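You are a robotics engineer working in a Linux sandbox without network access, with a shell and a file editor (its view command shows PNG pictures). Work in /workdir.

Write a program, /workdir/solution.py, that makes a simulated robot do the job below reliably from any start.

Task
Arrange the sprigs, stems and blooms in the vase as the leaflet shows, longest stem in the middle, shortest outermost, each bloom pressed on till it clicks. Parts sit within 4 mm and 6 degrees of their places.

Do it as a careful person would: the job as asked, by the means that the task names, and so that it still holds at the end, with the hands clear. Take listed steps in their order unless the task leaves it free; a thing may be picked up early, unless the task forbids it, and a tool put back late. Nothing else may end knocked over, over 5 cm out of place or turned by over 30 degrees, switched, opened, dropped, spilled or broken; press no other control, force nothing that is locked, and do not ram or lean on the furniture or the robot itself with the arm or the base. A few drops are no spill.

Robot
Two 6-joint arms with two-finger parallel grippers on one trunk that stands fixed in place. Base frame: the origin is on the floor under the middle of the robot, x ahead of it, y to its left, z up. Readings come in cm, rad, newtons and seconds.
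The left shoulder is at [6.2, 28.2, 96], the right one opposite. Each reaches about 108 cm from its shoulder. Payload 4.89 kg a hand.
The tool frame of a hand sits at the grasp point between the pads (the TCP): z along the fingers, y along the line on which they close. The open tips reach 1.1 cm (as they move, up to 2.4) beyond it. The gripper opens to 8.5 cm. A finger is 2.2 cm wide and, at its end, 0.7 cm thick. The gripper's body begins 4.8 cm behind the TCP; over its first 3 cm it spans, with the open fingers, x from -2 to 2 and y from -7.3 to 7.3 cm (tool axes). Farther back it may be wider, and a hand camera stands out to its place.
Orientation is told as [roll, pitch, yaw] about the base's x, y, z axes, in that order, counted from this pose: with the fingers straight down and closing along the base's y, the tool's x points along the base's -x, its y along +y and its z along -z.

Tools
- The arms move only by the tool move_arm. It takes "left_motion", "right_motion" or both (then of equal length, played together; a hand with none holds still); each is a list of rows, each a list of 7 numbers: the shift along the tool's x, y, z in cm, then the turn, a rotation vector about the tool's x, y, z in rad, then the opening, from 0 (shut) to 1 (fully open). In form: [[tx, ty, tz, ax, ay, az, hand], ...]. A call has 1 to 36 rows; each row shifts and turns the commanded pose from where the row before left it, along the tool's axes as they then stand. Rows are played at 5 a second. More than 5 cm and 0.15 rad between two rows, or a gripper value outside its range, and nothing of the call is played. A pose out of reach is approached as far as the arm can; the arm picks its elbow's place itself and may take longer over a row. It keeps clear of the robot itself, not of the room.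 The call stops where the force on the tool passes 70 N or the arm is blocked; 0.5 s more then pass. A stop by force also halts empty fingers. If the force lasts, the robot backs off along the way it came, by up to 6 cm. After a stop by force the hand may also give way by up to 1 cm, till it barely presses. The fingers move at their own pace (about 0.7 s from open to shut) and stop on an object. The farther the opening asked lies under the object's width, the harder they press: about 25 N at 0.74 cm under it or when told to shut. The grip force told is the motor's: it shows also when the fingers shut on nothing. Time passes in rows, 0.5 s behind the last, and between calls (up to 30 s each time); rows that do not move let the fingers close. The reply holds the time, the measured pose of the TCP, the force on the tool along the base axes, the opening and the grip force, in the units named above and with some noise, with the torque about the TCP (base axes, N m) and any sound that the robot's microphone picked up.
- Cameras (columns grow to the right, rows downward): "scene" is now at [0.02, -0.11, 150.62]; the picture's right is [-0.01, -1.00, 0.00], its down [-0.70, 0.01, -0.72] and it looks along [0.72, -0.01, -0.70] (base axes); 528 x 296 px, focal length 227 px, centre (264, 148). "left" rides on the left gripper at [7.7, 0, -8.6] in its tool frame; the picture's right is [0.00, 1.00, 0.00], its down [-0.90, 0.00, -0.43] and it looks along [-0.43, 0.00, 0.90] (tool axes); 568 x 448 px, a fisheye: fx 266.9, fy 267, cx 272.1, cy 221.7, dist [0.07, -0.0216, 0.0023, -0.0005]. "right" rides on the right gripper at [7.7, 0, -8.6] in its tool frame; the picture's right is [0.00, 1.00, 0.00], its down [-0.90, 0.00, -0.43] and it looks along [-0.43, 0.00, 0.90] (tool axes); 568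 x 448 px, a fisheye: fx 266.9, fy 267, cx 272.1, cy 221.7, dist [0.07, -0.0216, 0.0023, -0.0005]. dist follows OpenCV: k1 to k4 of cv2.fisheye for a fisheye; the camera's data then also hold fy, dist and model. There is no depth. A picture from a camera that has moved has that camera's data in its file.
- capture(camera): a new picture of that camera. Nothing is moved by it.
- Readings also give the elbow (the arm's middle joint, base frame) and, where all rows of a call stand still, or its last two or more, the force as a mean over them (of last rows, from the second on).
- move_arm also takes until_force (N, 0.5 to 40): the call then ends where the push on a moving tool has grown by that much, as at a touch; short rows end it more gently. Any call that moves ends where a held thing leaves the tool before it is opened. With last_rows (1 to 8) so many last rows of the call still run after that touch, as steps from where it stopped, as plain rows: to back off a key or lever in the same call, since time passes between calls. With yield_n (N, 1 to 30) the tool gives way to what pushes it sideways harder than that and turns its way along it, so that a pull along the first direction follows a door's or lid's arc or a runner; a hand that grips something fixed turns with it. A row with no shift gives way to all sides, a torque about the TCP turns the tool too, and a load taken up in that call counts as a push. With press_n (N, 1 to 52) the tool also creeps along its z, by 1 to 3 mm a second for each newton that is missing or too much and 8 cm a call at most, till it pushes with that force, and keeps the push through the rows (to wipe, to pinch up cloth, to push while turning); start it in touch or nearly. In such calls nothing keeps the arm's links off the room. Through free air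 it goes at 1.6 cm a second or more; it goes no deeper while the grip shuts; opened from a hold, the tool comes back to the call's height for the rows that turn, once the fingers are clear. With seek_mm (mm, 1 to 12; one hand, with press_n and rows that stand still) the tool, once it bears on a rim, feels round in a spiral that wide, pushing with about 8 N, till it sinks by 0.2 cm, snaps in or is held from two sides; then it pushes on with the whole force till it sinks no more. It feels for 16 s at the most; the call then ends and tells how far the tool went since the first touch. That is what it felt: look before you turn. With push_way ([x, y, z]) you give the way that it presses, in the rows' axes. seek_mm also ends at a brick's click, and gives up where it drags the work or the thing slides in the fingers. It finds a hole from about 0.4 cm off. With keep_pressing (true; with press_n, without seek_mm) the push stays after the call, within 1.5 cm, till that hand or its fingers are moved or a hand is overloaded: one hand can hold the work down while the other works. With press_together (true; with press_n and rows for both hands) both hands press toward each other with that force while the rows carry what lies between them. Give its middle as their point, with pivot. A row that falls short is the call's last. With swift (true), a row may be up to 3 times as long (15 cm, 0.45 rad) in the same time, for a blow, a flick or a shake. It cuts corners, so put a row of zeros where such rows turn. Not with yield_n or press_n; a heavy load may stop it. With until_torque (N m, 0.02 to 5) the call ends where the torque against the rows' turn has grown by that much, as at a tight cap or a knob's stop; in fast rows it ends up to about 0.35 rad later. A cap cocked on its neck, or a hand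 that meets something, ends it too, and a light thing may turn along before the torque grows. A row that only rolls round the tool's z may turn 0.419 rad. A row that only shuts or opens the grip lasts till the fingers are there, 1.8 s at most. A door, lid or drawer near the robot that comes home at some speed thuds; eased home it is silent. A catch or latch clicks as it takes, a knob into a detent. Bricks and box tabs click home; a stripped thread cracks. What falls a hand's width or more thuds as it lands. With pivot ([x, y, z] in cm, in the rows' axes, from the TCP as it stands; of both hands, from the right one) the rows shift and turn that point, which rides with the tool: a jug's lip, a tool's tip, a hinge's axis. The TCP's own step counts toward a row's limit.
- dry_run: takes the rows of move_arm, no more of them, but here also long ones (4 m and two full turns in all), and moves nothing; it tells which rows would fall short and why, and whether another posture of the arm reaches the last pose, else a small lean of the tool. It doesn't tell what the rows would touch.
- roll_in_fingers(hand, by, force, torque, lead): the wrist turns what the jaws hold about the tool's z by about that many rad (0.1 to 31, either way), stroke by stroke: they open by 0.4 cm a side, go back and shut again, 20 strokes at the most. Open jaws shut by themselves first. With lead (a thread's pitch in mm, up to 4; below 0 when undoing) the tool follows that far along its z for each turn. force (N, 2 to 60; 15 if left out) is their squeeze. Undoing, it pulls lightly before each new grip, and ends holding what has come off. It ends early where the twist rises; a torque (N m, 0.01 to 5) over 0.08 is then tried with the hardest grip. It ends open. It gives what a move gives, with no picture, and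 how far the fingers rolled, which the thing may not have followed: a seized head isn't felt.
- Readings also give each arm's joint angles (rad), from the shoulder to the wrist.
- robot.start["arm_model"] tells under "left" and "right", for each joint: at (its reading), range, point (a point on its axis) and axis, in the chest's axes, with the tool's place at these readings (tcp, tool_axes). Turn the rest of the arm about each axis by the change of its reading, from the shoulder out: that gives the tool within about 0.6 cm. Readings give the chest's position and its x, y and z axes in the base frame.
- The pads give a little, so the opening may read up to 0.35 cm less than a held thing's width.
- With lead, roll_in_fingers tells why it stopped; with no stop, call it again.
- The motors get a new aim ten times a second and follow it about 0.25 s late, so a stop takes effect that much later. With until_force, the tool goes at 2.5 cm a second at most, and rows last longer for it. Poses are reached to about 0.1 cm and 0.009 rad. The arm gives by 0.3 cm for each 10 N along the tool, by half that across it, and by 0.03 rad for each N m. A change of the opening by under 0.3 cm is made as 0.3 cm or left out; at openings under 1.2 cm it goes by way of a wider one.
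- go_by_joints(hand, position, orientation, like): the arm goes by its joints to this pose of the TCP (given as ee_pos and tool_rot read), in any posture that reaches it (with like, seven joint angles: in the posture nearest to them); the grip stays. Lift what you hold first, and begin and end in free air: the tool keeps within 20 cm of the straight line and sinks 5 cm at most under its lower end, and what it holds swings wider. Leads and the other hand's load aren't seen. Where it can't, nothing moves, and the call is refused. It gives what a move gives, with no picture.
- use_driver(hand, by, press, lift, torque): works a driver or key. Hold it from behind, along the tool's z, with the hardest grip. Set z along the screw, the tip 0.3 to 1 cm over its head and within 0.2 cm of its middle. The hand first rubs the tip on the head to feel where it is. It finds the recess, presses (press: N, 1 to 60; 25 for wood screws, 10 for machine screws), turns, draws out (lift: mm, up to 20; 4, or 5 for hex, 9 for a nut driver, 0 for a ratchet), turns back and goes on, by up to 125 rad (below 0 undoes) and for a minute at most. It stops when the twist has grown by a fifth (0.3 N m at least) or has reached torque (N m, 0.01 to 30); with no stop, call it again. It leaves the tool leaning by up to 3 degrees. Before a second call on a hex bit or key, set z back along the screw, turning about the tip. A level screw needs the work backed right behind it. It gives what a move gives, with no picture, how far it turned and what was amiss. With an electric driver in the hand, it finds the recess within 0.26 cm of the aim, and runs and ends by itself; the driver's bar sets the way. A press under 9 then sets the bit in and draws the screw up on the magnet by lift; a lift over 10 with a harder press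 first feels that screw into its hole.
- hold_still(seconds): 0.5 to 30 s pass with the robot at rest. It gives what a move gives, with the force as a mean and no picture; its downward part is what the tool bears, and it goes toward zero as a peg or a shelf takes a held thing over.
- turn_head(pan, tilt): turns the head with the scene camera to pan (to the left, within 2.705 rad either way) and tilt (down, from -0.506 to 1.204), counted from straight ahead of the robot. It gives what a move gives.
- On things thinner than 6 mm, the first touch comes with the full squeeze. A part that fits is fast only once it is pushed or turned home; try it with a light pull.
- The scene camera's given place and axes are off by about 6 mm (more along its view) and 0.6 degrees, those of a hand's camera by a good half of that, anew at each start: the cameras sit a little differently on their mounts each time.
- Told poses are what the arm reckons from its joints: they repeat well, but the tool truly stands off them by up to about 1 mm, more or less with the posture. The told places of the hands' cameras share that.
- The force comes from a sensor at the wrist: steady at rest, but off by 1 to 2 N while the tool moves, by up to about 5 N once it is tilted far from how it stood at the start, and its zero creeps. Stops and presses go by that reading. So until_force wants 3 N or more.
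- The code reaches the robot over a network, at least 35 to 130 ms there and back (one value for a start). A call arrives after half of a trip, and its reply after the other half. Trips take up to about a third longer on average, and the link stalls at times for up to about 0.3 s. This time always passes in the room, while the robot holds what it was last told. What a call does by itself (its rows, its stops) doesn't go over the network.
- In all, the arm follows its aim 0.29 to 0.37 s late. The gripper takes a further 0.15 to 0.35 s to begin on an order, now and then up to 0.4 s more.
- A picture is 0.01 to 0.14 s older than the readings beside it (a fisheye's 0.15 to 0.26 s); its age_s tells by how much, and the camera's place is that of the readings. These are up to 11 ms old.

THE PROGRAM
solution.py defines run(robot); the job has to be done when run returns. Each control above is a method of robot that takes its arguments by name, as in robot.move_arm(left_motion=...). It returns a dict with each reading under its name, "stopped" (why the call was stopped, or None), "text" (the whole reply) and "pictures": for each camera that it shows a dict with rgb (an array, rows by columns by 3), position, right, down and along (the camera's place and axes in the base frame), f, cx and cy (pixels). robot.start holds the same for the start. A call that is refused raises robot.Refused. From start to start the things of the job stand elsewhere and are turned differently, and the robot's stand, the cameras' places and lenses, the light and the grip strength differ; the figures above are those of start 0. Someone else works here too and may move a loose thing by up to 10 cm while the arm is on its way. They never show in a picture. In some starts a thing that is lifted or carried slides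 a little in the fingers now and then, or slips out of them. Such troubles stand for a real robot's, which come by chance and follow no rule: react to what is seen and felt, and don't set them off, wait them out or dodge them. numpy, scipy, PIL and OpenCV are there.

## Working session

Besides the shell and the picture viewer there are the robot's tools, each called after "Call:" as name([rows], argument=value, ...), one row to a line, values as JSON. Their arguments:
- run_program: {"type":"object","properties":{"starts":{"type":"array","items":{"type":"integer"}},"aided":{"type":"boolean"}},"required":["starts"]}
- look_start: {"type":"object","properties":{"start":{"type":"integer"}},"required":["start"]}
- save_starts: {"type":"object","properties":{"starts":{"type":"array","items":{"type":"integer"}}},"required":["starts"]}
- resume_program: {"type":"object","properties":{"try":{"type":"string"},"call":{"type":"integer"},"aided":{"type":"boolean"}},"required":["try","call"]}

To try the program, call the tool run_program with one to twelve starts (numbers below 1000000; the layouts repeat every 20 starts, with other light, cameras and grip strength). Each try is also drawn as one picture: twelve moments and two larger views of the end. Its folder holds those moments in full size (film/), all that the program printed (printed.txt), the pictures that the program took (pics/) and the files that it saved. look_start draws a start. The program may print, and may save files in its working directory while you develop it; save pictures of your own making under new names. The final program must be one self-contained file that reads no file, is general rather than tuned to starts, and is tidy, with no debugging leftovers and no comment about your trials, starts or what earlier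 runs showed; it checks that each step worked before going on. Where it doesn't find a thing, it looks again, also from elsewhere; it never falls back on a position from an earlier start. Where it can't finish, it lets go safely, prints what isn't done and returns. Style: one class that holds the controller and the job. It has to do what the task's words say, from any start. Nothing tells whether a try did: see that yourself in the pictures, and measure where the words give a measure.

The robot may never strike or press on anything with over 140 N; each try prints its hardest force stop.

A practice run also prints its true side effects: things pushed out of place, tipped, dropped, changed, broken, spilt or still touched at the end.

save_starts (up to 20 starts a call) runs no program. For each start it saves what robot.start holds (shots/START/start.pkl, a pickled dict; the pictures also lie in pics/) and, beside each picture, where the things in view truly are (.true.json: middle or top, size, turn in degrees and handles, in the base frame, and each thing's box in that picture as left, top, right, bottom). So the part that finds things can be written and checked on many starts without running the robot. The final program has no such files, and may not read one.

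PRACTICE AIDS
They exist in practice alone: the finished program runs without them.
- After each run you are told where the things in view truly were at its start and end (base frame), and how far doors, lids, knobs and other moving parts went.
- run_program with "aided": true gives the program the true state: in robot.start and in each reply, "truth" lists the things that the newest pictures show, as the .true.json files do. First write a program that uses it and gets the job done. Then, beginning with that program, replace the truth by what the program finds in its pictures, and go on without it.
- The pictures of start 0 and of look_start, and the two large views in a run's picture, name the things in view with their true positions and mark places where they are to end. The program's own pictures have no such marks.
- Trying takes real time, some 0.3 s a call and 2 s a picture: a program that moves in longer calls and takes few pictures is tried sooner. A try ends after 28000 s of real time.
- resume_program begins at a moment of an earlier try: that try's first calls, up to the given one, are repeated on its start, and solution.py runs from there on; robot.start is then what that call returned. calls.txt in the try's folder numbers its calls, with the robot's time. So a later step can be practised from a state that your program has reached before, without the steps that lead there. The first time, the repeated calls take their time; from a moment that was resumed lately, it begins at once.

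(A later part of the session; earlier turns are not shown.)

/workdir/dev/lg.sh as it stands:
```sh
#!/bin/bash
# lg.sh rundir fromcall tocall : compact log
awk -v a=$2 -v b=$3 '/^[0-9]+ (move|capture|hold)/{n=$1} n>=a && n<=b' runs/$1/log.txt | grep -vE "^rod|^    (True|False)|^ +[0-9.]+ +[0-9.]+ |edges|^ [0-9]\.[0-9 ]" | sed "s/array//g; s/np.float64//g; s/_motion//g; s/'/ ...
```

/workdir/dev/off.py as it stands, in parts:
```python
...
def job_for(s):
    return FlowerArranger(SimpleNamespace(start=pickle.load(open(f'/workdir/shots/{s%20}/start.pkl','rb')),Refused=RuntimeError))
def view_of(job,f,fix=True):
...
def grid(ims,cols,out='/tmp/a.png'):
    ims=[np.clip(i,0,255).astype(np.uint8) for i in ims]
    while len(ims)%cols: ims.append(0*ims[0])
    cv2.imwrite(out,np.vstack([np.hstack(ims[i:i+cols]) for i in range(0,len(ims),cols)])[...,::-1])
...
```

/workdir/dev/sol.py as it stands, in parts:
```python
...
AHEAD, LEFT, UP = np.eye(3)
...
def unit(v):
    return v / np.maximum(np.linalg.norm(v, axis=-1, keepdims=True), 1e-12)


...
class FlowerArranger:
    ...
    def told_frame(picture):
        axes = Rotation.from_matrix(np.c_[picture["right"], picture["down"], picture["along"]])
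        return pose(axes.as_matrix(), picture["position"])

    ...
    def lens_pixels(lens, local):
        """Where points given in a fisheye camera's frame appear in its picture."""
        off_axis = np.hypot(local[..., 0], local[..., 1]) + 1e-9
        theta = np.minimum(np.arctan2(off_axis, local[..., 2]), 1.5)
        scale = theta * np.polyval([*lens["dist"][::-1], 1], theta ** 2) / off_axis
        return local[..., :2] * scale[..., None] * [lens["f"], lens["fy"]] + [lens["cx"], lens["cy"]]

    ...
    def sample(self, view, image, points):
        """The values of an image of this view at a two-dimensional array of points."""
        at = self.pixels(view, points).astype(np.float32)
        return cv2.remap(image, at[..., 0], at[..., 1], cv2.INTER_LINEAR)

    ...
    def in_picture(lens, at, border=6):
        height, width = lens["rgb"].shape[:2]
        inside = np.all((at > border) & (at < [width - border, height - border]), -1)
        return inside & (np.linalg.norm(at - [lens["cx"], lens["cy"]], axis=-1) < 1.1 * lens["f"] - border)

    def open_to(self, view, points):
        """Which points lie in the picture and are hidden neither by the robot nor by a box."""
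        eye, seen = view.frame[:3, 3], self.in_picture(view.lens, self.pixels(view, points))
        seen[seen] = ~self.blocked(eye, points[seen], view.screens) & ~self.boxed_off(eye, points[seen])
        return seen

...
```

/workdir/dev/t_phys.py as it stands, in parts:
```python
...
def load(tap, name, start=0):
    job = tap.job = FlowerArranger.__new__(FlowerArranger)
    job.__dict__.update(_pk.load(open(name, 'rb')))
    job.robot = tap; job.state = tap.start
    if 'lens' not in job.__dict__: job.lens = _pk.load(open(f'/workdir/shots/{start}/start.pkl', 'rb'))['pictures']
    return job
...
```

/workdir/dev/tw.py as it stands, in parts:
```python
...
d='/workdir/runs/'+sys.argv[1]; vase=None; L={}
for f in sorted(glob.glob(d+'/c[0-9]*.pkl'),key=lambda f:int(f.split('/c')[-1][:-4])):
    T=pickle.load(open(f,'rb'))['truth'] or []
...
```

```bash
cd /workdir && cat dev/ed.py | head -40; for s in 40 54 51; do echo "== $s"; dev/sm.sh 025_start$s; done
```

```text
def sub(name,*pairs):
    import glob
    p=glob.glob(f'/workdir/src/{name}*')[0]; s=open(p).read()
    for a,b in zip(pairs[::2],pairs[1::2]):
        assert s.count(a)==1,(name,s.count(a),a)
        s=s.replace(a,b)
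    open(p,'w').write(s)
def method(name,fn,new):
    """replace a whole method"""
    import glob,re
    p=glob.glob(f'/workdir/src/{name}*')[0]; s=open(p).read()
    m=re.search(r'(    @staticmethod\n)?    def '+fn+r'\(.*?\n\n(?=    (def |@|# ---))|(    @staticmethod\n)?    def '+fn+r'\(.*\Z',s,re.S); assert m,fn
    s=s[:m.start()]+(new.strip('\n')+'\n\n' if new.strip() else '')+s[m.end():]
    open(p,'w').write(s)
== 40

50 sprig: P1.8r A2 in
70 sprig: P6.0l A2 in
95 sprig: P7.9r THUD@103 LEFT@103 LOST@103 P1.7r A2 in
136 short: P2.5l A2 in
156 short: P2.4l Hinf HO A2 in
189 pink: P0.3r A2 A2 A2 0.52 L0.56 n L0.13
238 red: P0.3r A2 0.55 L0.08
265 medium: P3.0l Hinf HO A2 in F0.7
306 medium: P2.7l Hinf HO A2 in F0.0
350 yellow: P0.3l A2 0.36 NOCLICK PUSH0.2 L0.61 n L0.03
403 purple: P0.2r A2x A4 0.57 L0.21
434 long: P2.9l Hinf HO A2 in
466 orange: P2.7r Hinf HO A2 0.54 L0.58 n L0.07 | 520 pink L0.08 | 524 red L0.11 | 528 yellow L0.44 n TIP L0.38 n TIP L0.19 | 571 purple L0.20 | 575 orange L0.75 n L0.06 | 601 pink L0.21 | 605 red L0.09 | 609 yellow L0.12 | 613 purple L0.21 | 617 orange L0.11 I-short0.8
== 54

43 sprig: P2.1r A2 in
62 sprig: P2.6r A2 in
81 sprig: P13.6r Hinf HO Hinf HO Hinf THUD@109 LEFT@109 HOx LOST@114 moved-yellow@123 P0.0l P1.7l LAY P9.6l Hinf HO Hinf HO A2 in
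193 short: P3.0l Hinf HO A2 in
226 short: P2.5l Hinf HO A2 in
258 pink: P1.1r A2 0.53 L0.39 n L0.11
297 red: P0.3r A2 A2x A4 A2x A4 0.56 L0.01
346 medium: P3.5l Hinf HO A2 in
380 medium: P2.7l Hinf HO A2 in F0.0
422 yellow: P1.6l A2x A4 0.55 L0.16
452 purple: P0.6l A2 0.48 L0.58 n L0.05
491 long: P3.2l Hinf HO A2 in F0.0
533 orange: P0.6r A2x A4x APART A2 0.58 L0.15 | 578 pink L0.40 n L0.14 | 593 red L0.11 | 597 yellow L0.83 n L0.73 n L0.06 | 622 purple L0.70 n L0.12 | 638 orange L0.80 n L0.08 | 663 pink L0.16 | 667 red L0.12 | 671 yellow L0.09 | 675 purple L0.02 | 680 orange L0.14
== 51

43 sprig: P1.9r A2 in
63 sprig: P1.8r A2 in
84 sprig: P8.3r Hinf HO A2 in
115 short: P2.4l Hinf HO A2 in
145 short: P2.7l A2 in
165 pink: P0.3r A2 A2 A2 0.58 L0.10
203 red: P0.6l A2 0.59 L0.19
234 medium: P2.8l Hinf HO A2 in F0.0
273 medium: P3.2l Hinf HO A2 in
305 yellow: P0.2l A2 0.56 L0.04
331 purple: P0.6r A2x A4 0.36 NOCLICK PUSH0.2 PUSH0.2 L0.51 n L0.07
393 long: P3.2l Hinf HO HO A2 in
437 orange: P0.6r A2 0.35 L0.59 n L0.12 | 480 pink L0.13 | 484 red L0.09 | 488 yellow L0.07 | 492 purple L0.07 | 496 orange L0.05
```

```bash
cd /workdir && cat src/52_bloom.py src/55_parts.py src/60_track.py
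```

```text
    # ---------------------------------------------------------------- measuring blooms

    @staticmethod
    def cup_points(frame, normals):
        """The points of a bloom's cup that lie farthest along the normals."""
        axis = frame[:3, 2]
        outward = unit(normals - np.outer(normals @ axis, axis))
        points = frame[:3, 3] + CUP[:, :1, None] * axis + CUP[:, 1:, None] * outward
        return points[(points * normals).sum(-1).argmax(0), np.arange(len(normals))]

    def cup_planes(self, view, colour, middle):
        """The normals of planes through the eye that touch the patches of a colour near a point."""
        eye = view.frame[:3, 3]
        sight = line_frame(eye, unit(middle - eye))[:3, :3]
        rays = self.rays(view, np.argwhere(np.abs(self.silhouette(view, colour) + 0.5) < 0.3)[:, ::-1]) @ sight
        rays = rays[rays[:, 2] > np.cos(3.7 / np.linalg.norm(middle - eye))]
        if len(rays) < 20 or np.linalg.norm(middle - eye) > 50:
            return np.zeros((0, 3))
        around = turn(np.outer(np.arange(24) * np.pi / 12, UP))[:, :2, 0]
        reach = (rays[:, :2] / rays[:, 2:] @ around.T).max(0) + 0.5 / view.lens["f"]
        return unit(np.c_[around, -reach]) @ sight.T

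    def fit_bloom(self, views, planes, frame, traces=()):
        """The frame in which a bloom touches the planes and its neck meets the traces, and the cup's misses."""
        planes = [normals[self.open_to(view, self.cup_points(frame, normals))] for view, normals in zip(views, planes)]
        if sum(len(normals) > 3 for normals in planes) < 2:
            return None, None
        eyes = np.repeat([view.frame[:3, 3] for view in views], list(map(len, planes)), axis=0)
        normals = np.vstack(planes)

        def misses(x):
            bloom = self.nudged(frame, x, CUP_MIDDLE)
            cup = ((self.cup_points(bloom, normals) - eyes) * normals).sum(1) + x[5]
            return np.r_[cup, 5 * self.ray_misses(bloom, traces), x * [0.02, 0.02, 0.02, 0.1, 0.1, 1]]

        fit = least_squares(misses, np.zeros(6), loss="soft_l1", f_scale=0.08, xtol=1e-3, ftol=1e-3)
        return self.nudged(frame, fit.x, CUP_MIDDLE), np.abs(fit.fun[:len(normals)])

    def measure_bloom(self, views, colour, frame, any_way=False, neck_needed=False):
        """The frame of a bloom near a given one, or None. With `any_way` its axis is not known beforehand."""
        middle = carry(frame, CUP_MIDDLE * UP)
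        planes = [self.cup_planes(view, colour, middle) for view in views]
        tilt, heading = combinations((1.0, 2.1), np.arange(6) * np.pi / 3)
        axes = np.vstack([np.c_[np.sin(tilt) * np.cos(heading), np.sin(tilt) * np.sin(heading), np.cos(tilt)], UP, -UP])
        best = np.inf, None
        for axis in axes if any_way else [frame[:3, 2]]:
            bloom, misses = self.fit_bloom(views, planes, line_frame(middle - CUP_MIDDLE * axis, axis))
            if bloom is not None:
                neck = carry(bloom, 0.4 * UP)[None]
                gaps = [np.fmin(self.beyond(view, "green", neck)[0], 0.3) for view in views if self.open_to(view, neck)[0]
                        and angle(unit(view.frame[:3, 3] - neck[0]), bloom[:3, 2]) > 1.15]
                cost = np.minimum(misses, 0.4).mean() + 0.3 * sum(gaps) / len(views)
                best = min(best, (cost, bloom), key=lambda option: option[0])
        frame, necks = best[1], []
        for reach in (0.7, 0.3):
            if frame is None:
                return None
            necks = [[(view.frame[:3, 3], *ray) for ray in self.trace_rod(view, frame, (0.1, 0.8), reach, [(0.0, 1)], NECK_RADIUS)]
                     for view in views if np.linalg.norm(view.frame[:3, 3] - middle) < 25]
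            frame, misses = self.fit_bloom(views, planes, frame, sum(necks, []))
        log('   bloom', round(best[0], 3), [len(n) for n in necks], None if frame is None else (round(np.median(misses), 3), len(misses), self.ray_misses(frame, sum(necks, []))))
        if frame is None or np.median(misses) > 0.2 or (neck_needed and not self.crosswise(necks)):
            return None
        return frame

    # ---------------------------------------------------------------- finding loose parts

    @staticmethod
    def silhouette(view, colour):
        """How many pixels each pixel lies outside the patches of a colour; inside them, below zero."""
        if colour not in view.outside:
            mask = view.labels == list(COLOURS).index(colour)
            if colour != "green":
                patches, _ = ndimage.label(ndimage.binary_fill_holes(view.labels > 0))
                shares = np.bincount(patches.ravel(), mask.ravel()) / np.bincount(patches.ravel())
                mask = ndimage.binary_fill_holes(ndimage.binary_opening(mask, iterations=1))
                mask = (mask & (shares[patches] > 0.12)) | (shares[patches] > 0.6)
            view.outside[colour] = np.where(mask, 0.5 - cv2.distanceTransform(np.uint8(mask), cv2.DIST_L2, 5),
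                                            cv2.distanceTransform(np.uint8(~mask), cv2.DIST_L2, 5).clip(max=999) - 0.5)
        return view.outside[colour]

    def beyond(self, view, colour, points):
        """How far points lie outside a colour's patches in a view, in cm; NaN where the view can't tell."""
        at = self.pixels(view, points)
        far = np.linalg.norm(points - view.frame[:3, 3], axis=-1)
        gaps = ndimage.map_coordinates(self.silhouette(view, colour), at.T[::-1], order=1) * far / view.lens["f"]
        behind = (ndimage.map_coordinates(view.labels, at.T[::-1], order=0) >= 0) & (gaps > 0.1)
        return np.where(self.in_picture(view.lens, at) & (far < 50) & ~behind, gaps, np.nan)

    def hull(self, views, colour, points, slack):
        """Those points that nearly all views show in a colour, and how deep in its patches they lie."""
        gaps = np.array([self.beyond(view, colour, points) for view in views])
        likely = ((gaps < slack).sum(0) >= 2) & (self.from_box(np.insert(points, 3, 0.5, -1), *self.leaflet) > 0)
        points, gaps = points[likely], gaps[:, likely]
        for view, row in zip(views, gaps):
            row[~self.open_to(view, points)] = np.nan
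        hits, misses = gaps < slack, gaps >= slack
        eyes = np.array([view.frame[:3, 3] for view in views])
        spread = 1 - np.linalg.norm((unit(eyes[:, None] - points) * hits[..., None]).sum(0), axis=1) / hits.sum(0).clip(1)
        keep = (hits.sum(0) >= 3) & (3 * misses.sum(0) <= hits.sum(0)) & (spread > 0.02)
        return points[keep], -np.where(hits, gaps, 0).sum(0)[keep] / (hits | misses).sum(0)[keep]

    def coarse_grid(self):
        spans = (*WORKPLACE.T, (self.table + 0.45, self.table + TALLEST))
        return np.transpose(combinations(*[np.arange(*span, 0.9) for span in spans]))

    def spot_bloom(self, views, colour):
        """The frame of a loose bloom, or None."""
        points, depth = self.hull(views, colour, self.coarse_grid(), 0.0)
        if not len(points) or depth.max() < 0.7:
            return None
        near = np.linalg.norm(points - points[depth.argmax()], axis=1) < 2
        middle = np.average(points[near], 0, depth[near] ** 2)
        return self.measure_bloom(views, colour, line_frame(middle - CUP_MIDDLE * UP, UP), any_way=True)

    def spot_rods(self, views):
        """The sprigs and stems that aren't known yet, each as its name (None if unclear) and its frame."""
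        points, _ = self.hull(views, "green", self.coarse_grid(), 0.8)
        points = (points[:, None] + np.transpose(combinations(*[(-0.3, 0, 0.3)] * 3))).reshape(-1, 3)
        points = points[self.between(np.insert(points, 3, 0.5, -1)[:, None], self.standing_balls()) > 0]
        points, depth = self.hull(views, "green", points, 0.05)
        marks, rods, taken = np.arange(-18, 18, 0.3), [], np.vstack([np.zeros(3), self.standing_balls()[:, :3]])
        while len(points) > 25:
            merit = np.minimum(depth, 0.25) + 0.1
            a, b = points[self.random.choice(len(points), (2, 40000), p=merit / merit.sum())]
            apart = np.flatnonzero(np.abs(np.linalg.norm(a - b, axis=1) - 5.5) < 2.5)[:2500]
            if not len(apart):
                break
            lines = a[apart, None] + marks[:, None] * unit(b - a)[apart, None]
            off, nearest = cKDTree(points).query(lines, distance_upper_bound=0.45)
            runs = self.middle_runs(off < 0.45, 5)
            best = (runs * np.r_[merit, 0][nearest] * np.maximum(0.9 - off, 0)).sum(1).argmax()
            line = lines[best, runs[best]]
            if len(line) < 18:
                break
            name, frame = self.fit_rod(views, line)
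            rest = distances(points, line).min(1) > 0.8
            heights = np.arange(0, LENGTHS.get(name, 6.0) - PIN, 0.3)
            axis = carry(frame, np.outer(heights, UP))
            if np.median(distances(axis, taken).min(1)) > 1:
                rods.append((name, frame))
                if name:
                    taken = np.vstack([taken, axis])
                    rest &= (distances(points, axis) > np.where((heights > 7.5) & (name == "sprig"), 2.4, 1.2)).all(1)
            log('rod', line[0], line[-1], len(line) * .3, name, len(rods))
            points, depth = points[rest], depth[rest]
        return rods

    @staticmethod
    def middle_runs(rows, bridge):
        """Of each row of truth values, the run through its middle, with short breaks bridged."""
        runs, _ = ndimage.label(ndimage.binary_closing(rows, np.ones((1, bridge))), [[0, 0, 0], [1, 1, 1], [0, 0, 0]])
        return (runs > 0) & (runs == runs[:, rows.shape[1] // 2, None])

    def fit_rod(self, views, line):
        """The name (None if unclear) and the frame of the sprig or stem that lies about a line of points."""
        rough, half = line_frame(line.mean(0), unit(line[-1] - line[0])), np.linalg.norm(line[-1] - line[0]) / 2
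        frame = self.align_rod(views, rough, (-half, half), [])
        frame = rough if frame is None else frame
        marks = np.arange(-15, 15, 0.1)
        points, depth = self.hull(views, "green", carry(frame, np.outer(marks, UP)), 0.0)
        girth = np.zeros(len(marks))
        girth[np.rint(((points - frame[:3, 3]) @ frame[:3, 2] - marks[0]) / 0.1).astype(int)] = depth + 1e-3
        run = self.middle_runs(girth[None] > 0, 25)[0]
        marks, girth = marks[run], girth[run]
        unclear = None, frame @ pose(position=-3 * UP)
        if len(marks) < 60:
            return unclear
        log('   ', frame is rough, marks[[0, -1]], girth[::5])
        if np.sort(girth)[-10] < 0.33:
            name = min(("short", "medium", "long"), key=lambda name: abs(LENGTHS[name] - PIN - np.ptp(marks)))
            green = LENGTHS[name] - PIN
            fits = frame is not rough and abs(np.ptp(marks) - green) < 0.9
            return (name, frame @ pose(position=(marks.mean() - green / 2) * UP)) if fits else unclear
        steep = abs(frame[2, 2]) > 0.9
        way = np.sign(frame[2, 2] if steep else girth @ (marks - marks.mean()))
        foot, axis = carry(frame, marks[0 if way > 0 else -1] * UP), way * frame[:3, 2]
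        if steep:
            foot = foot + axis * (self.table + BOARD_TOP - foot[2]) / axis[2]
        return "sprig", line_frame(foot, axis)

    # ---------------------------------------------------------------- keeping track of the parts

    def loose(self):
        """The parts that are neither placed nor held."""
        return [part for part in self.parts if not part.placed and part.in_hand is None]

    def agreement(self, views, part, frame, lean=0.0):
        """The share of a part's points that the views show in its colour; NaN if too few are in sight."""
        fits = []
        for view in self.screened(views, [other for other in self.parts if other.kind == "bloom" and other is not part]):
            if part.kind == "bloom":
                middle = carry(frame, CUP_MIDDLE * UP)
                sight = line_frame(middle, unit(middle - view.frame[:3, 3]))[:3, :3]
                normals = turn(np.outer(np.arange(12) * np.pi / 6, UP))[:, :, 0] @ sight.T
                points = middle + 0.8 * (self.cup_points(frame, normals) - middle)
            else:
                points = carry(frame, np.outer(np.arange(0.4, part.length - (1.8 if part.kind == "sprig" else 1.2), 0.5), UP))
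            gaps = self.beyond(view, part.name if part.kind == "bloom" else "green", points)
            usable = self.open_to(view, points) & np.isfinite(gaps) & (np.linalg.norm(points - view.frame[:3, 3], axis=1) < 38)
            fits += list((gaps < 0.12 + lean * (points[:, 2] - self.table - 4.5))[usable])
        return np.mean(fits) if len(fits) >= 5 else np.nan

    def pin_first(self, views, frame, name):
        """A stem's frame, turned round if its pale pin is at the other end; None if the views don't tell."""
        green = LENGTHS[name] - PIN
        frames = frame, line_frame(carry(frame, green * UP), -frame[:3, 2])
        marks = []
        for option in frames:
            axis, ridges = option[:3, 2], []
            middles = carry(option, np.outer(green + np.linspace(0.35, 0.75, 5), UP))
            for view in views:
                sight = middles[2] - view.frame[:3, 3]
                if np.linalg.norm(sight) < 40 and abs(unit(sight) @ axis) < 0.7 and self.open_to(view, middles).all():
                    across = np.outer([-0.55, -0.4, -0.06, 0.06, 0.4, 0.55], unit(np.cross(axis, sight)))
                    left, core, right = self.sample(view, view.rgb, middles[:, None] + across).reshape(5, 3, 2, 3).mean((0, 2))
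                    steps = np.array([core - left, core - right]) @ np.array([[0.05, 0.05, 0.05], [0.5, 0.5, -1]]).T
                    ridges.append(np.maximum(steps.min(0), -steps.max(0)).clip(0).sum())
            marks.append(np.mean(ridges) if len(ridges) >= 2 else np.nan)
        log('   pin', name, np.array(marks))
        return frames[np.argmax(marks)] if np.max(marks) > 1.8 * np.min(marks) + 0.7 else None

    def measure_held(self, views, hand):
        """The frame of a held part as the views show it, or None."""
        part = self.held[hand]
        if part.kind == "bloom":
            return self.measure_bloom(views, part.name, self.frame_held(hand))
        return self.measure_rod(views, self.frame_held(hand), part.name, hand)

    @staticmethod
    def forget(part):
        """Takes a part for lost near its last place."""
        part.placed, part.last_seen, part.frame = False, carry(part.frame, part.length / 2 * UP), None

    def forget_moved(self, views, parts):
        """Forgets the places of those parts that the views show not to be there. Tells whether there were any."""
        moved = [part for part in parts if part.frame is not None and self.agreement(views, part, part.frame) < 0.7]
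        for part in moved:
            log('   moved', part.name, part.frame[:3, 3], self.agreement(views, part, part.frame))
            self.forget(part)
        return bool(moved)

    def identify(self, views):
        """Finds missing parts in the views. Gives the places of things that the views leave in doubt."""
        missing = [part for part in self.loose() if part.frame is None]
        found = [(part.name, self.spot_bloom(views, part.name)) for part in missing if part.kind == "bloom"]
        if any(part.kind != "bloom" for part in missing):
            found += self.spot_rods(views)
        doubtful, unclear = [], []
        for name, rough in found:
            if rough is None:
                continue
            part = next((part for part in missing if part.name == name and part.frame is None), None)
            if part is None:
                unclear.append(carry(rough, 3 * UP))
                continue
            frame = rough if part.kind == "bloom" else self.measure_rod(views, rough, name)
            if frame is not None and part.kind == "stem":
                frame = self.pin_first(views, frame, name)
            log('   found', name, rough[:3, 3], rough[:3, 2], None if frame is None else (frame[:3, 3], frame[:3, 2], self.agreement(views, part, frame)))
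            if frame is None or not self.agreement(views, part, frame) > 0.8:
                doubtful.append(carry(rough, 3 * UP))
            elif part.kind == "bloom" and frame[2, 2] > 0.97:
                part.frame = line_frame(carry(frame, CUP_MIDDLE * UP) - CUP_MIDDLE * UP, UP)
            else:
                part.frame = frame
        return doubtful + unclear[:2] * any(part.frame is None and part.kind != "bloom" for part in missing)

    def look_over(self, spot, half, count=3):
        """Views from above of a square of the table, taken by the hand on that side."""
        corners = half * np.array([[-1, -1, 0], [-1, 1, 0], [1, -1, 0], [1, 1, 0], [0, 0, 0]]) + [*spot[:2], self.table + 1]
        points = np.vstack([corners, corners + 0.6 * half * UP])
        hands = HANDS if spot[1] > 4 else HANDS[::-1]
        for hand in hands:
            if not self.held[hand] and self.park(OTHER[hand]):
                views = self.look(hand, points, count, (45, 60, 80), (16 + half, 20 + half), without=self.parts, apart=0.7)
                if len(views) > count / 2:
                    return views
        return []

    def search(self, spots, views=()):
        """Looks at the spots, then over the whole table, till the places of all loose parts are known."""
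        views, doubtful, tried = list(views), [], np.zeros((1, 3))
        middles = [self.vase[:3, 3]] + [board[0][0][:3, 3] for board in self.boards.values()]
        further = middles + [middle + by for middle in middles for by in (16 * AHEAD, 0.5 * (middle - middles[0]))
                             if np.any(by)]
        spots = list(spots)
        self.unexplored = max(self.unexplored, LYING)
        for _ in range(14):
            doubtful = [spot for spot in doubtful if (distances(spot[None], tried) < 3).sum() < 2]
            if spots or not doubtful:
                if not spots + further:
                    break
                new = self.look_over((spots or further).pop(0), 12)
            else:
                tried = np.vstack([tried, doubtful[0]])
                new = self.look_over(doubtful[0], 5)
            if new:
                self.forget_moved(new, self.loose())
                views = views[-18:] + new
            if views and not spots:
                self.spot_boards(views)
                doubtful = self.identify(views)
                if all(part.frame is not None for part in self.loose()):
                    break
        self.unexplored = 0.0

    def explore(self):
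        """Finds the vase, the boards, the leaflet and the parts. Tells whether the job can begin."""
        for hand in HANDS:
            self.set_gap(hand, IDLE_GAP)
        views = self.find_vase() or self.find_vase()
        if not views:
            return False
        leaflet_found = False
        for ahead, aside in ((5, 28), (14, 22), (-4, 36)):
            for side in (-1, 1):
                views += self.look_over(self.vase[:3, 3] + [ahead, side * aside, 0], 12, 2)
            boards_found = self.spot_boards(views)
            leaflet_found = leaflet_found or self.spot_leaflet(views)
            if boards_found and leaflet_found:
                break
        if boards_found:
            self.search([self.boards[name][0][0][:3, 3] for name in ("stems", "blooms")], views)
        return boards_found
```

```bash
cd /workdir && cat src/70_plan.py
```

```text
    # ---------------------------------------------------------------- planning grips

    @staticmethod
    def width(part):
        return 4.82 if part.kind == "bloom" else 2.6 if part.by_leaves else 2 * ROD_RADIUS

    def grips(self, part):
        """Ways to hold a part, as its poses in the tool's frame, how awkward each is and how insecure."""
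        slants = np.radians(np.arange(-120, 121, 15))
        if part.kind == "bloom":
            height, slant, depth = combinations([2.7], np.radians(np.arange(-165, 181, 15)), (0.6, 1.1))
            cost = np.where(np.abs(slant) < 1.7, 0.8 * np.abs(slant) + 0.3 * (1.1 - depth), np.inf)
        elif part.by_leaves:
            height, slant, depth = combinations((8.6, 9.1, 9.6), slants, (1.2, 1.7, 2.1, 2.5))
            cost = np.abs(np.cos(slant)) + 0.5 * depth + 0.5 * np.abs(height - 9.1)
        elif part.kind == "sprig":
            height, slant, depth = combinations((1.3, 2.2, 3.2, 4.0, 4.6, 5.2), slants, (1.2, 1.8, 2.1))
            cost = 0 * depth
        else:
            middle = part.length / 2
            heights = 2.0, middle - 2, middle + 2, part.length - 2.6, part.length - 1.8
            height, slant, depth = combinations(heights, slants, (1.3, 1.8, 2.15))
            cost = 0.5 * np.abs(slant)
        axes = turn(np.outer(slant, LEFT)) * [-1, 1, -1]
        grips = pose(axes, depth[:, None] * UP - height[:, None] * axes[:, :, 2])
        balls = np.array([self.part_balls(part, grip) for grip in grips])
        hand = self.hand_balls(self.width(part) + JAW_PLAY * part.by_leaves)
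        free = self.between(balls, hand) > -0.12
        insecure = np.interp(depth, (1.3, 1.8, 2.1), (0, 0.4, 3)) * (not part.by_leaves)
        if part.kind == "sprig" and not part.by_leaves:
            insecure += 5 * np.maximum(0.3 - self.between(balls[:, -3:], hand), 0)
        return grips[free], cost[free], insecure[free]

    @staticmethod
    def around(frame, grips, count=24):
        """The tool's poses on a part, for each grip and each turn about the part's axis."""
        turns = pose(turn(np.outer(np.arange(count) * 2 * np.pi / count, UP)))
        return frame @ turns @ np.linalg.inv(grips)[:, None]

    def stage_costs(self, hand, part, stages):
        """What it costs to pass through stages (tool poses, finger gap, least clearance, clearance wished)."""
        shape = stages[0][0].shape[:-2]
        joints = [self.inverse(hand, tools) for tools, *_ in stages]
        steady = np.abs(np.array(joints) - joints[0]).max((0, 2)) < 1.0
        cost = np.where(steady, self.strain(joints[0]), np.inf)
        for (_, gap, least, wished), angles in zip(stages, joints):
            live = np.isfinite(cost)
            if live.any():
                balls = self.arm_balls(hand, angles[live], gap, load=False)
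                room = self.from_things(balls, [part])
                far = np.minimum(self.from_things(balls[:, :14], [part]), self.from_things(balls[:, -14:], [part]))
                tight = 2 * np.maximum(wished - room, 0) + 8 * np.maximum(0.12 - room, 0)
                stretch = np.maximum(0.55 - angles[live, 2], 0)
                cost[live] += np.where((room > least) & (far > 0.8), tight + stretch, np.inf)
        return cost.reshape(shape)

    def best_hand(self, part, stages, extra):
        """The least cost of such stages with an extra cost for each pose, the hand, and the index of the pose."""
        tools, options = stages[0][0], []
        for hand in HANDS:
            far = np.nan_to_num(np.abs(self.inverse(hand, tools) - self.joints(hand)).max(1)).reshape(tools.shape[:-2])
            costs = self.stage_costs(hand, part, stages) + extra + 0.2 * far
            options.append((costs.min(), hand, np.unravel_index(costs.argmin(), costs.shape)))
        return min(options)

    @staticmethod
    def backed(tools, by):
        return shifted(tools, -by * tools[..., :3, 2])

    def pick_costs(self, hand, part, grips):
        tools = self.around(part.frame, grips, 48)
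        closed, opened = self.width(part), self.width(part) + JAW_PLAY
        return tools, self.stage_costs(hand, part, [
            (tools, closed, -0.12, 0.3), (tools, opened, -0.18, 0.5), (self.backed(tools, 2.5), opened, 0.1, 0.6),
            (self.backed(tools, APPROACH), opened, 0.6, 1.0), (shifted(tools, 2 * UP), closed, 0.0, 0.3),
            (shifted(tools, LIFT * UP), closed, 0.3, 0.5)])

    def put_costs(self, hand, part, grips, mouth, count=24):
        """The tool's poses that bring a part to its mouth, and their costs."""
        tools = self.around(mouth, grips, count)
        closed, opened = self.width(part), self.width(part) + JAW_PLAY / 2
        stages = [(shifted(tools, rise * UP), closed, 0.15, 0.7) for rise in np.linspace(-STROKES[part.kind], HOVER, 4)]
        stages += [(self.backed(stages[0][0], back), opened, 0.1, 0.7) for back in (0, 2.5, APPROACH)]
        crossing = np.maximum(tools[..., 1, 2] * (1 if hand == "left" else -1), 0)
        return tools, self.stage_costs(hand, part, stages) + 1.5 * crossing

    def meetings(self, part, giving, takings):
        """The taker's poses in the giver's frame for each of its grips, and how far the hands keep apart."""
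        relative = self.around(giving, takings, 12)
        closed, opened = self.hand_balls(self.width(part)), self.hand_balls(self.width(part) + JAW_PLAY)
        flat = relative.reshape(-1, 4, 4)
        room = np.full(len(flat), np.inf)
        for taker, back, giver in ((opened, 0, opened), (opened, 2.5, closed), (opened, APPROACH, closed),
                                   (closed, 0, opened - [0, 0, 2.5, 0]), (closed, 0, opened - [0, 0, APPROACH, 0])):
            live = room > 0.3
            places = carry(self.backed(flat[live], back), taker[:, :3])
            balls = np.concatenate([places, np.broadcast_to(taker[:, 3:], places.shape[:2] + (1,))], -1)
            room[live] = np.minimum(room[live], self.between(balls, giver))
        return relative, room.reshape(relative.shape[:2])

    def takings(self, part, giving, grips, put_costs):
        """The best poses, in the giver's frame, for a hand that takes a part over to put it, and their costs."""
        best = np.argsort(put_costs)[:min(np.isfinite(put_costs).sum(), 60)]
        relative, room = self.meetings(part, giving, grips[best])
        costs = np.where(room > 0.3, put_costs[best, None] + 2 * np.maximum(1 - room, 0), np.inf).ravel()
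        best = np.argsort(costs)[:min(np.isfinite(costs).sum(), 40)]
        return relative.reshape(-1, 4, 4)[best], costs[best]

    def meeting_place(self, giver, part, relative, costs):
        """A posture for the giver, low over the table, in which the other hand reaches one of the relative poses."""
        count = 9000
        places = self.random.uniform([62, -20, self.table + 12], [92, 32, self.table + 32], (count, 3))
        tools = pose(Rotation.random(count, random_state=self.random).as_matrix(), places)
        middles = carry(tools @ part.in_hand, part.length / 2 * UP)
        giving = self.inverse(giver, tools)
        usable = np.isfinite(giving[:, 0] + self.inverse(giver, self.backed(tools, APPROACH))[:, 0]) & (self.over_table(middles) > 2)
        tools, giving, middles = tools[usable], giving[usable], middles[usable]
        takers = tools[:, None] @ relative
        taking, waiting = (self.inverse(OTHER[giver], poses).reshape(len(tools), -1, 6)
                           for poses in (takers, self.backed(takers, APPROACH)))
        over_vase = self.from_box(np.c_[middles[:, :2], 0 * middles[:, :2] + [self.table + 1, 0]], *self.boxes()[-1]) < 7
        place_costs = self.strain(giving) + 0.2 * np.abs(giving - self.joints(giver)).max(1)
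        total = costs + self.strain(taking) + (place_costs + 0.03 * (middles[:, 2] - self.table) + 0.7 * over_vase)[:, None]
        total[~(np.abs(taking - waiting).max(-1) < 1)] = np.inf
        for index in np.argsort(total, axis=None)[:min(np.isfinite(total).sum(), 1500)]:
            row, column = np.unravel_index(index, total.shape)
            arms = [self.arm_balls(giver, giving[row]), self.arm_balls(OTHER[giver], waiting[row, column], FULL_GAP / 3)]
            if (min(self.from_things(arm)[0] for arm in arms) > 2 * MARGIN
                    and min(self.between(arm[:, :14], other)[0] for arm, other in (arms, arms[::-1])) > 2 * MARGIN):
                return giving[row]
        return None

    def plan_pick(self, part):
        """The cheapest way to a part's place: its cost, and the hand and the tool's pose that pick the part."""
        grips, awkward, insecure = self.grips(part)
        part.grips = grips
        part.put_costs = {hand: awkward + insecure + (0 if part.by_leaves else self.put_costs(hand, part, grips, self.mouth_of(part))[1].min(1))
                          for hand in HANDS}
        picks = []
        for hand in HANDS:
            tools, costs = self.pick_costs(hand, part, grips)
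            costs += insecure[:, None] + self.random.uniform(0, 0.05, costs.shape)
            picks += [(row.min(), hand, index, tools[index, row.argmin()]) for index, row in enumerate(costs)]
        best = min(((cost + part.put_costs[hand][index], hand, tool) for cost, hand, index, tool in picks), key=lambda way: way[0])
        for cost, hand, index, tool in sorted(picks, key=lambda pick: pick[0])[:30]:
            onward = part.put_costs[OTHER[hand]]
            if cost + HAND_OVER_COST + onward.min() < best[0] - 0.1:
                cost += HAND_OVER_COST + self.takings(part, grips[index], grips, onward)[1].min(initial=np.inf)
                best = min(best, (cost, hand, tool), key=lambda way: way[0])
        return best
```

```bash
cd /workdir && dev/lg.sh 025_start54 81 116 210; echo; dev/lg.sh 025_start40 95 104 210
```

```text
81 move t 191.1 {right: 1} | r [84.43, 11.1, 85.94] [0.007, -1.072, 1.805] F[4.0, -2.3, -1.7] gap 1.88 0.0 
 FINISH sprig False 1.0
STEP sprig 7 call 81 cpu 40
PLAN sprig [95.45 -5.59 74.38] [ 0.7 -0.71 0.09] 13.61314854565963 right [97.17 -8.11 76.7 ] [ 0.25 0.12 -0.96]
82 move t 198.1 {right: 21} | r [95.88, -8.78, 81.96] [0.264, -0.096, -0.793] F[0.0, -0.3, 0.8] gap 1.88 0.0 
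83 capture right
84 move t 201.5 {right: 6, until_force: 7} | r [97.11, -8.18, 76.85] [0.264, -0.094, -0.791] F[0.0, -0.7, 1.7] gap 1.88 0.0 STOP6
85 move t 203.2 {right: 9, until_force: 3.3} | r [97.11, -8.18, 76.85] [0.264, -0.094, -0.791] F[0.2, -0.7, 2.0] gap 1.88 0.1 STOP6
86 move t 204.8 {right: 1} | r [97.11, -8.18, 76.84] [0.264, -0.094, -0.791] F[-0.2, -1.2, 1.4] gap 0.53 30.6 
87 move t 206.5 {right: 5} | r [97.14, -8.09, 81.83] [0.266, -0.096, -0.791] F[0.5, -0.5, 0.4] gap 0.53 29.8 
HOVER right inf
88 move t 211.9 {right: 21} | r [73.42, 30.67, 87.49] [1.026, -0.246, 0.229] F[3.4, -1.9, 0.0] gap 0.53 30.9 
89 move t 214.6 {left: 8} | l [72.61, 39.85, 93.96] [-0.737, -0.106, -0.113] F[-1.0, -1.4, 0.0] gap 1.88 0.0 
90 capture left
91 move t 217.6 {left: 10} | l [73.59, 43.07, 86.17] [-1.536, -0.548, -0.098] F[-1.7, -0.7, -0.2] gap 1.88 0.0 
92 capture left
 hand-over [ 0.94 0.22 0.24 70.22 31.92 85.57] [ 0.95 0.21 0.25 70.02 31.99 85.58]
93 move t 222.6 {left: 19} | l [76.91, 33.65, 94.29] [-0.025, 0.274, 0.206] F[-0.8, 0.2, -0.7] gap 1.88 0.0 
94 move t 225.6 {left: 6, until_force: 7} | l [75.56, 33.28, 89.04] [-0.016, 0.274, 0.201] F[0.2, 1.1, 3.0] gap 1.88 0.1 
95 move t 226.9 {left: 1} | l [75.59, 33.3, 89.03] [-0.016, 0.271, 0.202] F[2.1, 1.5, 3.7] gap 1.0 32.8 
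96 move t 228.3 {left: 1} | l [75.57, 33.3, 88.96] [-0.016, 0.269, 0.204] F[1.5, 2.7, 1.9] gap 1.93 0.0 
97 move t 230.1 {left: 5} | l [76.96, 33.63, 94.2] [-0.016, 0.271, 0.202] F[-1.3, 0.4, -0.3] gap 1.88 0.3 
HOVER right inf
98 move t 232.5 {left: 8} | l [56.67, 33.53, 113.5] [0.019, -0.196, -0.002] F[0.4, -0.6, -0.2] gap 1.88 0.0 
99 move t 236.2 {right: 14} | r [73.6, -8.55, 92.13] [0.573, -0.14, 0.384] F[2.2, -1.0, 0.1] gap 0.47 30.4 
100 move t 239.6 {left: 12} | l [72.65, 1.75, 95.49] [-0.71, -0.731, -0.639] F[-1.9, -0.6, 0.8] gap 1.88 0.0 
101 capture left
102 move t 242.5 {left: 10} | l [77.57, -2.48, 102.42] [-0.397, -0.171, 0.029] F[-1.2, -0.6, -0.2] gap 1.88 0.1 
103 capture left
 hand-over [ 0.92 0.36 0.15 70.24 -8.44 89.79] [ 0.92 0.36 0.16 70.33 -8.43 89.76]
104 move t 248.0 {left: 22} | l [76.7, -2.69, 96.96] [0.482, -0.305, -3.006] F[-2.2, -0.6, -0.3] gap 1.88 0.1 
105 move t 251.0 {left: 6, until_force: 7} | l [75.61, -5.42, 92.52] [0.493, -0.314, -3.007] F[-0.4, 2.1, 3.8] gap 1.88 0.1 
106 move t 252.5 {left: 1} | l [75.64, -5.37, 92.49] [0.49, -0.314, -3.003] F[1.1, 3.0, 3.6] gap 1.0 32.8 
107 move t 253.9 {left: 1} | l [75.6, -5.35, 92.4] [0.49, -0.314, -3.002] F[0.6, 1.6, 1.5] gap 1.88 0.0 
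108 move t 255.6 {left: 5} | l [76.67, -2.7, 96.96] [0.492, -0.314, -3.003] F[-2.0, -0.6, -0.5] gap 1.88 0.0 
HOVER right inf
109 move t 258.5 {left: 22} | l [70.27, 17.5, 108.55] [0.007, -0.293, -1.463] F[-1.2, -0.7, -1.1] gap 1.88 0.1 stopped in row 11 (right hand): the held thing left the tool; the commanded pose is now the measure
110 move t 260.6 {right: 7} | r [77.1, -3.27, 92.61] [-0.019, -0.396, 0.325] F[-0.5, -0.7, 1.4] gap 0.0 26.7 
111 move t 262.9 {left: 7} | l [78.07, 5.64, 96.35] [-0.003, -0.914, -1.567] F[-1.7, -1.2, 0.2] gap 1.88 0.1 
112 capture left
113 move t 267.4 {left: 17} | l [77.35, 6.22, 100.66] [-0.792, -0.358, 0.391] F[-0.4, -1.6, 0.0] gap 1.88 0.1 
114 capture left
 hand-over [ 0.87 0.29 0.4 75.06 -3.96 89.2 ] None
 LOST sprig 0.0
115 move t 269.2 {right: 1} | r [77.08, -3.25, 92.64] [-0.019, -0.396, 0.325] F[0.0, 0.5, 1.3] gap 4.0 0.1 
116 move t 270.7 {right: 1} | r [77.08, -3.25, 92.63] [-0.019, -0.396, 0.325] F[0.5, 0.0, 1.4] gap 1.88 0.0 

95 move t 229.3 {left: 1} | l [70.4, 16.96, 84.33] [0.025, 1.321, 1.351] F[3.7, -0.5, 0.1] gap 1.87 0.1 
 FINISH sprig False 1.0
STEP sprig 7 call 95 cpu 53
PLAN sprig [ 93.51 -14.79 74.31] [-0.79 0.61 0.1 ] 7.853060138208896 right [ 90.13 -12.19 76.49] [ 0.13 -0.1 -0.99]
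96 move t 235.5 {left: 15} | l [56.59, 33.49, 113.47] [0.023, -0.199, 0.001] F[-0.8, -0.6, -0.4] gap 1.87 0.1 
97 move t 239.1 {right: 14} | r [89.29, -11.66, 81.86] [-0.002, -0.162, -0.651] F[-0.5, 0.5, 0.4] gap 1.87 0.0 
98 capture right
99 move t 242.1 {right: 6, until_force: 7} | r [90.19, -12.18, 76.57] [-0.002, -0.164, -0.658] F[1.6, 0.7, 2.6] gap 1.87 0.0 
100 move t 243.9 {right: 9, until_force: 3.3} | r [90.2, -12.18, 76.53] [-0.002, -0.162, -0.658] F[0.6, 0.7, 1.3] gap 1.87 0.0 STOP6
101 move t 245.4 {right: 1} | r [90.2, -12.18, 76.53] [-0.002, -0.162, -0.658] F[-0.7, 1.2, 0.6] gap 0.52 26.8 
102 move t 247.2 {right: 5} | r [90.19, -12.16, 81.54] [0.0, -0.162, -0.658] F[-0.3, 1.3, -1.2] gap 0.52 26.8 
HOVER right 2.8287430393351163
103 move t 249.2 {right: 21} | r [85.72, -12.47, 85.44] [-0.014, 0.05, -0.641] F[-0.2, 0.8, 0.0] gap 0.0 23.6 stopped in row 5 (right hand): the held thing left the tool; the commanded pose is now the measured 
 LOST sprig 0.0
104 move t 250.7 {right: 1} | r [85.71, -12.47, 85.43] [-0.014, 0.053, -0.641] F[-0.2, 0.5, -0.2] gap 4.0 0.1 
```

```bash
cd /workdir; cat dev/build.sh; cat dev/t2.py; cat dev/dbg.py
```

```text
#!/bin/bash
# build.sh [extra files]: src + extras -> solution.py ; src alone -> dev/sol.py
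cd /workdir; cat src/*.py > dev/sol.py; cat src/*.py "$@" > solution.py; python3 -m py_compile solution.py

def run(robot):
    t0 = _tm.time(); c0 = _tm.process_time()
    tap = Tap(robot); job = tap.job = FlowerArranger(tap)
    step = job.do_step
    def do_step(part):
        if not part.placed:
            log('STEP', part.name, part.hole, 'call', tap.n, 'cpu', round(_tm.process_time() - c0))
            save(job, f'job{tap.n:03d}.pkl')
        return step(part)
    job.do_step = do_step
    job.run()
    print('real', round(_tm.time() - t0), 'cpu', round(_tm.process_time() - c0), 'sim', job.state['time'], 'calls', tap.n)

# ======================= development wrapper
import pickle as _pk, time as _tm
np.set_printoptions(precision=2, suppress=True, linewidth=200)
def log(*a): print(*a, file=open('log.txt', 'a'))
class Tap:
    def __init__(s, robot):
        s.r = robot; s.start = robot.start; s.Refused = robot.Refused; s.n = 0; s.last = robot.start; s.job = None
    def __getattr__(s, name):
        def call(**kw):
            r = getattr(s.r, name)(**kw); s.n += 1
            if name == 'capture':
                p = r['pictures'][kw['camera']]
                _pk.dump(dict(picture=p, hand=kw['camera'], state={k: v for k, v in s.last.items() if k not in ('pictures', 'text')}, truth=r.get('truth'),
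                              fix=s.job and s.job.lens_fix, vase=s.job and s.job.vase), open(f'c{s.n:03d}.pkl', 'wb'))
                log(s.n, 'capture', kw['camera'])
            elif 'time' in r:
                s.last = r
                extra = [l for l in r['text'].split('\n') if not l.startswith(('left_', 'right_', 'chest', 'head', 'time', 'left j', 'right j', 'stopped'))]
                hs = [h for h in HANDS if h + '_motion' in kw] or HANDS
                log(s.n, name[:4], 't', r['time'], {k: (len(v) if 'motion' in k else v) for k, v in kw.items()},
                    *[f"| {h[0]} {np.round(r[h + '_ee_pos'], 2).tolist()} {np.round(r[h + '_tool_rot'], 3).tolist()} F{r[h + '_wrist_force']} gap {r[h + '_finger_gap']} {r[h + '_grip_force']}" for h in hs], r['stopped'] or '', extra or '')
            return r
        return call
def said(job):
    return [l for l in job.state['text'].split('\n') if not l.startswith(('left_', 'right_', 'chest', 'head', 'time', 'left j', 'right j'))]
def tr(job, key, zmin=0):
    return [(t['name'], t['centre'], t['yaw'], t['tilt']) for t in (job.state.get('truth') or []) if key in t['name'] and t['centre'][2] > zmin]
def rpy(r, p=(0, 0, 0)):
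    return pose(Rotation.from_euler('xyz', np.radians(r)).as_matrix() * [-1, 1, -1], np.array(p, float))
def save(job, name):
    _pk.dump({k: v for k, v in job.__dict__.items() if k not in ('robot', 'state', 'do_step')}, open(name, 'wb'))
```

View /workdir/start0/pics/000_scene.png

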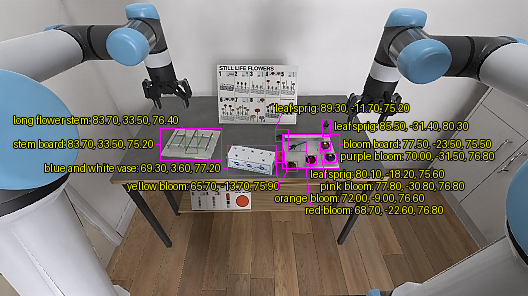

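```bash
cd /workdir && cat dev/off.py; ls runs | tr '\n' ' ' | tail -c 900; ls shots | tr '\n' ' '
```

```text
import sys,pickle,glob,json,time,os
sys.path.insert(0,'/workdir/dev')
os.system('cat /workdir/src/*.py > /workdir/dev/sol.py')
from sol import *
import sol; sol.log=lambda *a: None
np.set_printoptions(precision=2,suppress=True,linewidth=200)
def job_for(s):
    return FlowerArranger(SimpleNamespace(start=pickle.load(open(f'/workdir/shots/{s%20}/start.pkl','rb')),Refused=RuntimeError))
def view_of(job,f,fix=True):
    c=pickle.load(open(f,'rb'))
    job.state=c['state']
    if 'picture' in c:
        if fix and c['fix']: job.lens_fix=c['fix']
        v=job.make_view(c['hand'],c['picture'])
    else: v=job.make_view(c['hand'],c)
    v.state=c['state']; v.truth=c.get('truth'); v.vase=c.get('vase'); v.file=f
    return v
def loaded(jobfile, capfile=None, start=0):
    job=FlowerArranger.__new__(FlowerArranger); job.__dict__.update(pickle.load(open(jobfile,'rb')))
    if 'lens' not in job.__dict__: job.lens=pickle.load(open(f'/workdir/shots/{start}/start.pkl','rb'))['pictures']
    if 'leaflet' not in job.__dict__: job.leaflet=job.leaflet_box(pose(position=[130,5,74]),60)
    if capfile: job.state=pickle.load(open(capfile,'rb'))['state']
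    return job
def dataset(d):
    import re
    d='/workdir/runs/'+d; job=loaded(d+'/job.pkl'); job.truth=pickle.load(open(d+'/truth.pkl','rb')); groups={}; key='calib'
    import mock
    for t in mock.truth_of(int(d.split('start')[-1])):
        if not any(u['name']==t['name'] and np.linalg.norm(np.subtract(u['centre'],t['centre']))<1 for u in job.truth): job.truth.append(t)
    for l in open(d+'/log.txt'):
        w=l.split()
        if w[0]=='SURVEY': key='survey'
        elif w[0]=='LEAFLET': key='leaflet'
        elif w[0]=='CLOSE': key=(w[1]+' '+w[2],tuple(json.loads(l[l.index('['):l.index(']')+1])))
        elif w[1]=='capture':
            v=view_of(job,f'{d}/c{int(w[0]):03d}.pkl',fix=False); groups.setdefault(key,[]).append(v)
    return job,groups
SETS=sorted(os.path.basename(d) for d in glob.glob('/workdir/runs/01[56]_*'))
def grid(ims,cols,out='/tmp/a.png'):
    ims=[np.clip(i,0,255).astype(np.uint8) for i in ims]
    while len(ims)%cols: ims.append(0*ims[0])
    cv2.imwrite(out,np.vstack([np.hstack(ims[i:i+cols]) for i in range(0,len(ims),cols)])[...,::-1])
def true_frame(t):
    c=np.array(t['centre'],float); R=turn(np.radians(t['yaw'])*UP); n=t['name']
    L=LENGTHS['sprig' if 'sprig' in n else 'bloom' if 'bloom' in n else n.split()[0]]
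    return c,L,t['tilt']
002_start1 003_start0 004_start12 005_start0 005_start12 005_start6 006_start0 007_start0 008_start0 009_start0 010_start0 011_start0 012_start0 013_start0 014_start0 015_start20 015_start25 016_start21 016_start22 016_start23 016_start26 016_start27 016_start29 016_start30 016_start33 016_start35 016_start36 016_start37 016_start39 017_start20 017_start21 017_start22 017_start23 017_start25 017_start26 018_start20 018_start21 018_start22 018_start23 018_start25 018_start26 019_start22 020_start22 021_start24 021_start28 021_start31 021_start32 021_start34 021_start38 022_start20 023_start20 024_start21 024_start23 024_start24 024_start25 024_start27 024_start28 024_start29 024_start30 024_start33 024_start34 024_start35 024_start37 025_start40 025_start42 025_start44 025_start46 025_start51 025_start52 025_start54 025_start56 025_start58 025_start59 0 1 10 11 12 13 14 15 16 17 18 19 2 3 4 5 6 7 8 9 
```

```bash
cd /workdir && cat > /tmp/v9.py <<'EOF'
import sys; sys.path.insert(0,'/workdir/dev')
from off import *
runs={}
for d in sorted(glob.glob('/workdir/runs/02[45]_start*'))+['/workdir/runs/017_start20']:
    runs.setdefault(int(d.split('start')[-1])%20,d)
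ims=[]
for k in range(20):
    if k not in runs: print('none',k); continue
    d=runs[k]; job=job_for(k); best=(0,None)
    fs=sorted(glob.glob(d+'/c[0-9]*.pkl')); lf=None
    for f in fs:
        T=pickle.load(open(f,'rb')).get('truth') or []
        lf=next((t for t in T if 'leaflet' in t['name']),None)
        if lf: break
    a=np.radians(lf['yaw']); right=np.array([np.cos(a),np.sin(a),0]); back=np.cross(UP,right)
    up=np.cos(.35)*UP+np.sin(.35)*back
    foot=np.array(lf['centre'])*[1,1,0]+74*UP-9.65*back+0.3*UP
    u,v=np.meshgrid(np.linspace(-21,21,470),np.linspace(28,0,310))
    P=foot+u[...,None]*right+v[...,None]*up
    for f in fs:
        c=pickle.load(open(f,'rb')); p=c['picture']; fr=job.told_frame(p)
        pts=P[::31,::47].reshape(-1,3)
        at=job.lens_pixels(p,(pts-fr[:3,3])@fr[:3,:3]); ins=job.in_picture(p,at)
        if ins.mean()<0.6: continue
        w=view_of(job,f); ok=job.open_to(w,pts).mean()
        n=np.cross(right,up); e=fr[:3,3]-pts.mean(0)
        sc=ok**3*abs(unit(e)@n)/np.linalg.norm(e)
        if sc>best[0]: best=(sc,w)
    im=job.sample(best[1],best[1].rgb,P); im=im*220/np.percentile(im,90)
    im=np.clip(im,0,255).astype(np.uint8).copy(); cv2.putText(im,str(k),(430,25),0,.7,(255,0,0),2); ims.append(im)
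grid(ims,4,'/tmp/leaf.png')
EOF
python3 /tmp/v9.py
```

```text
(no output)
```

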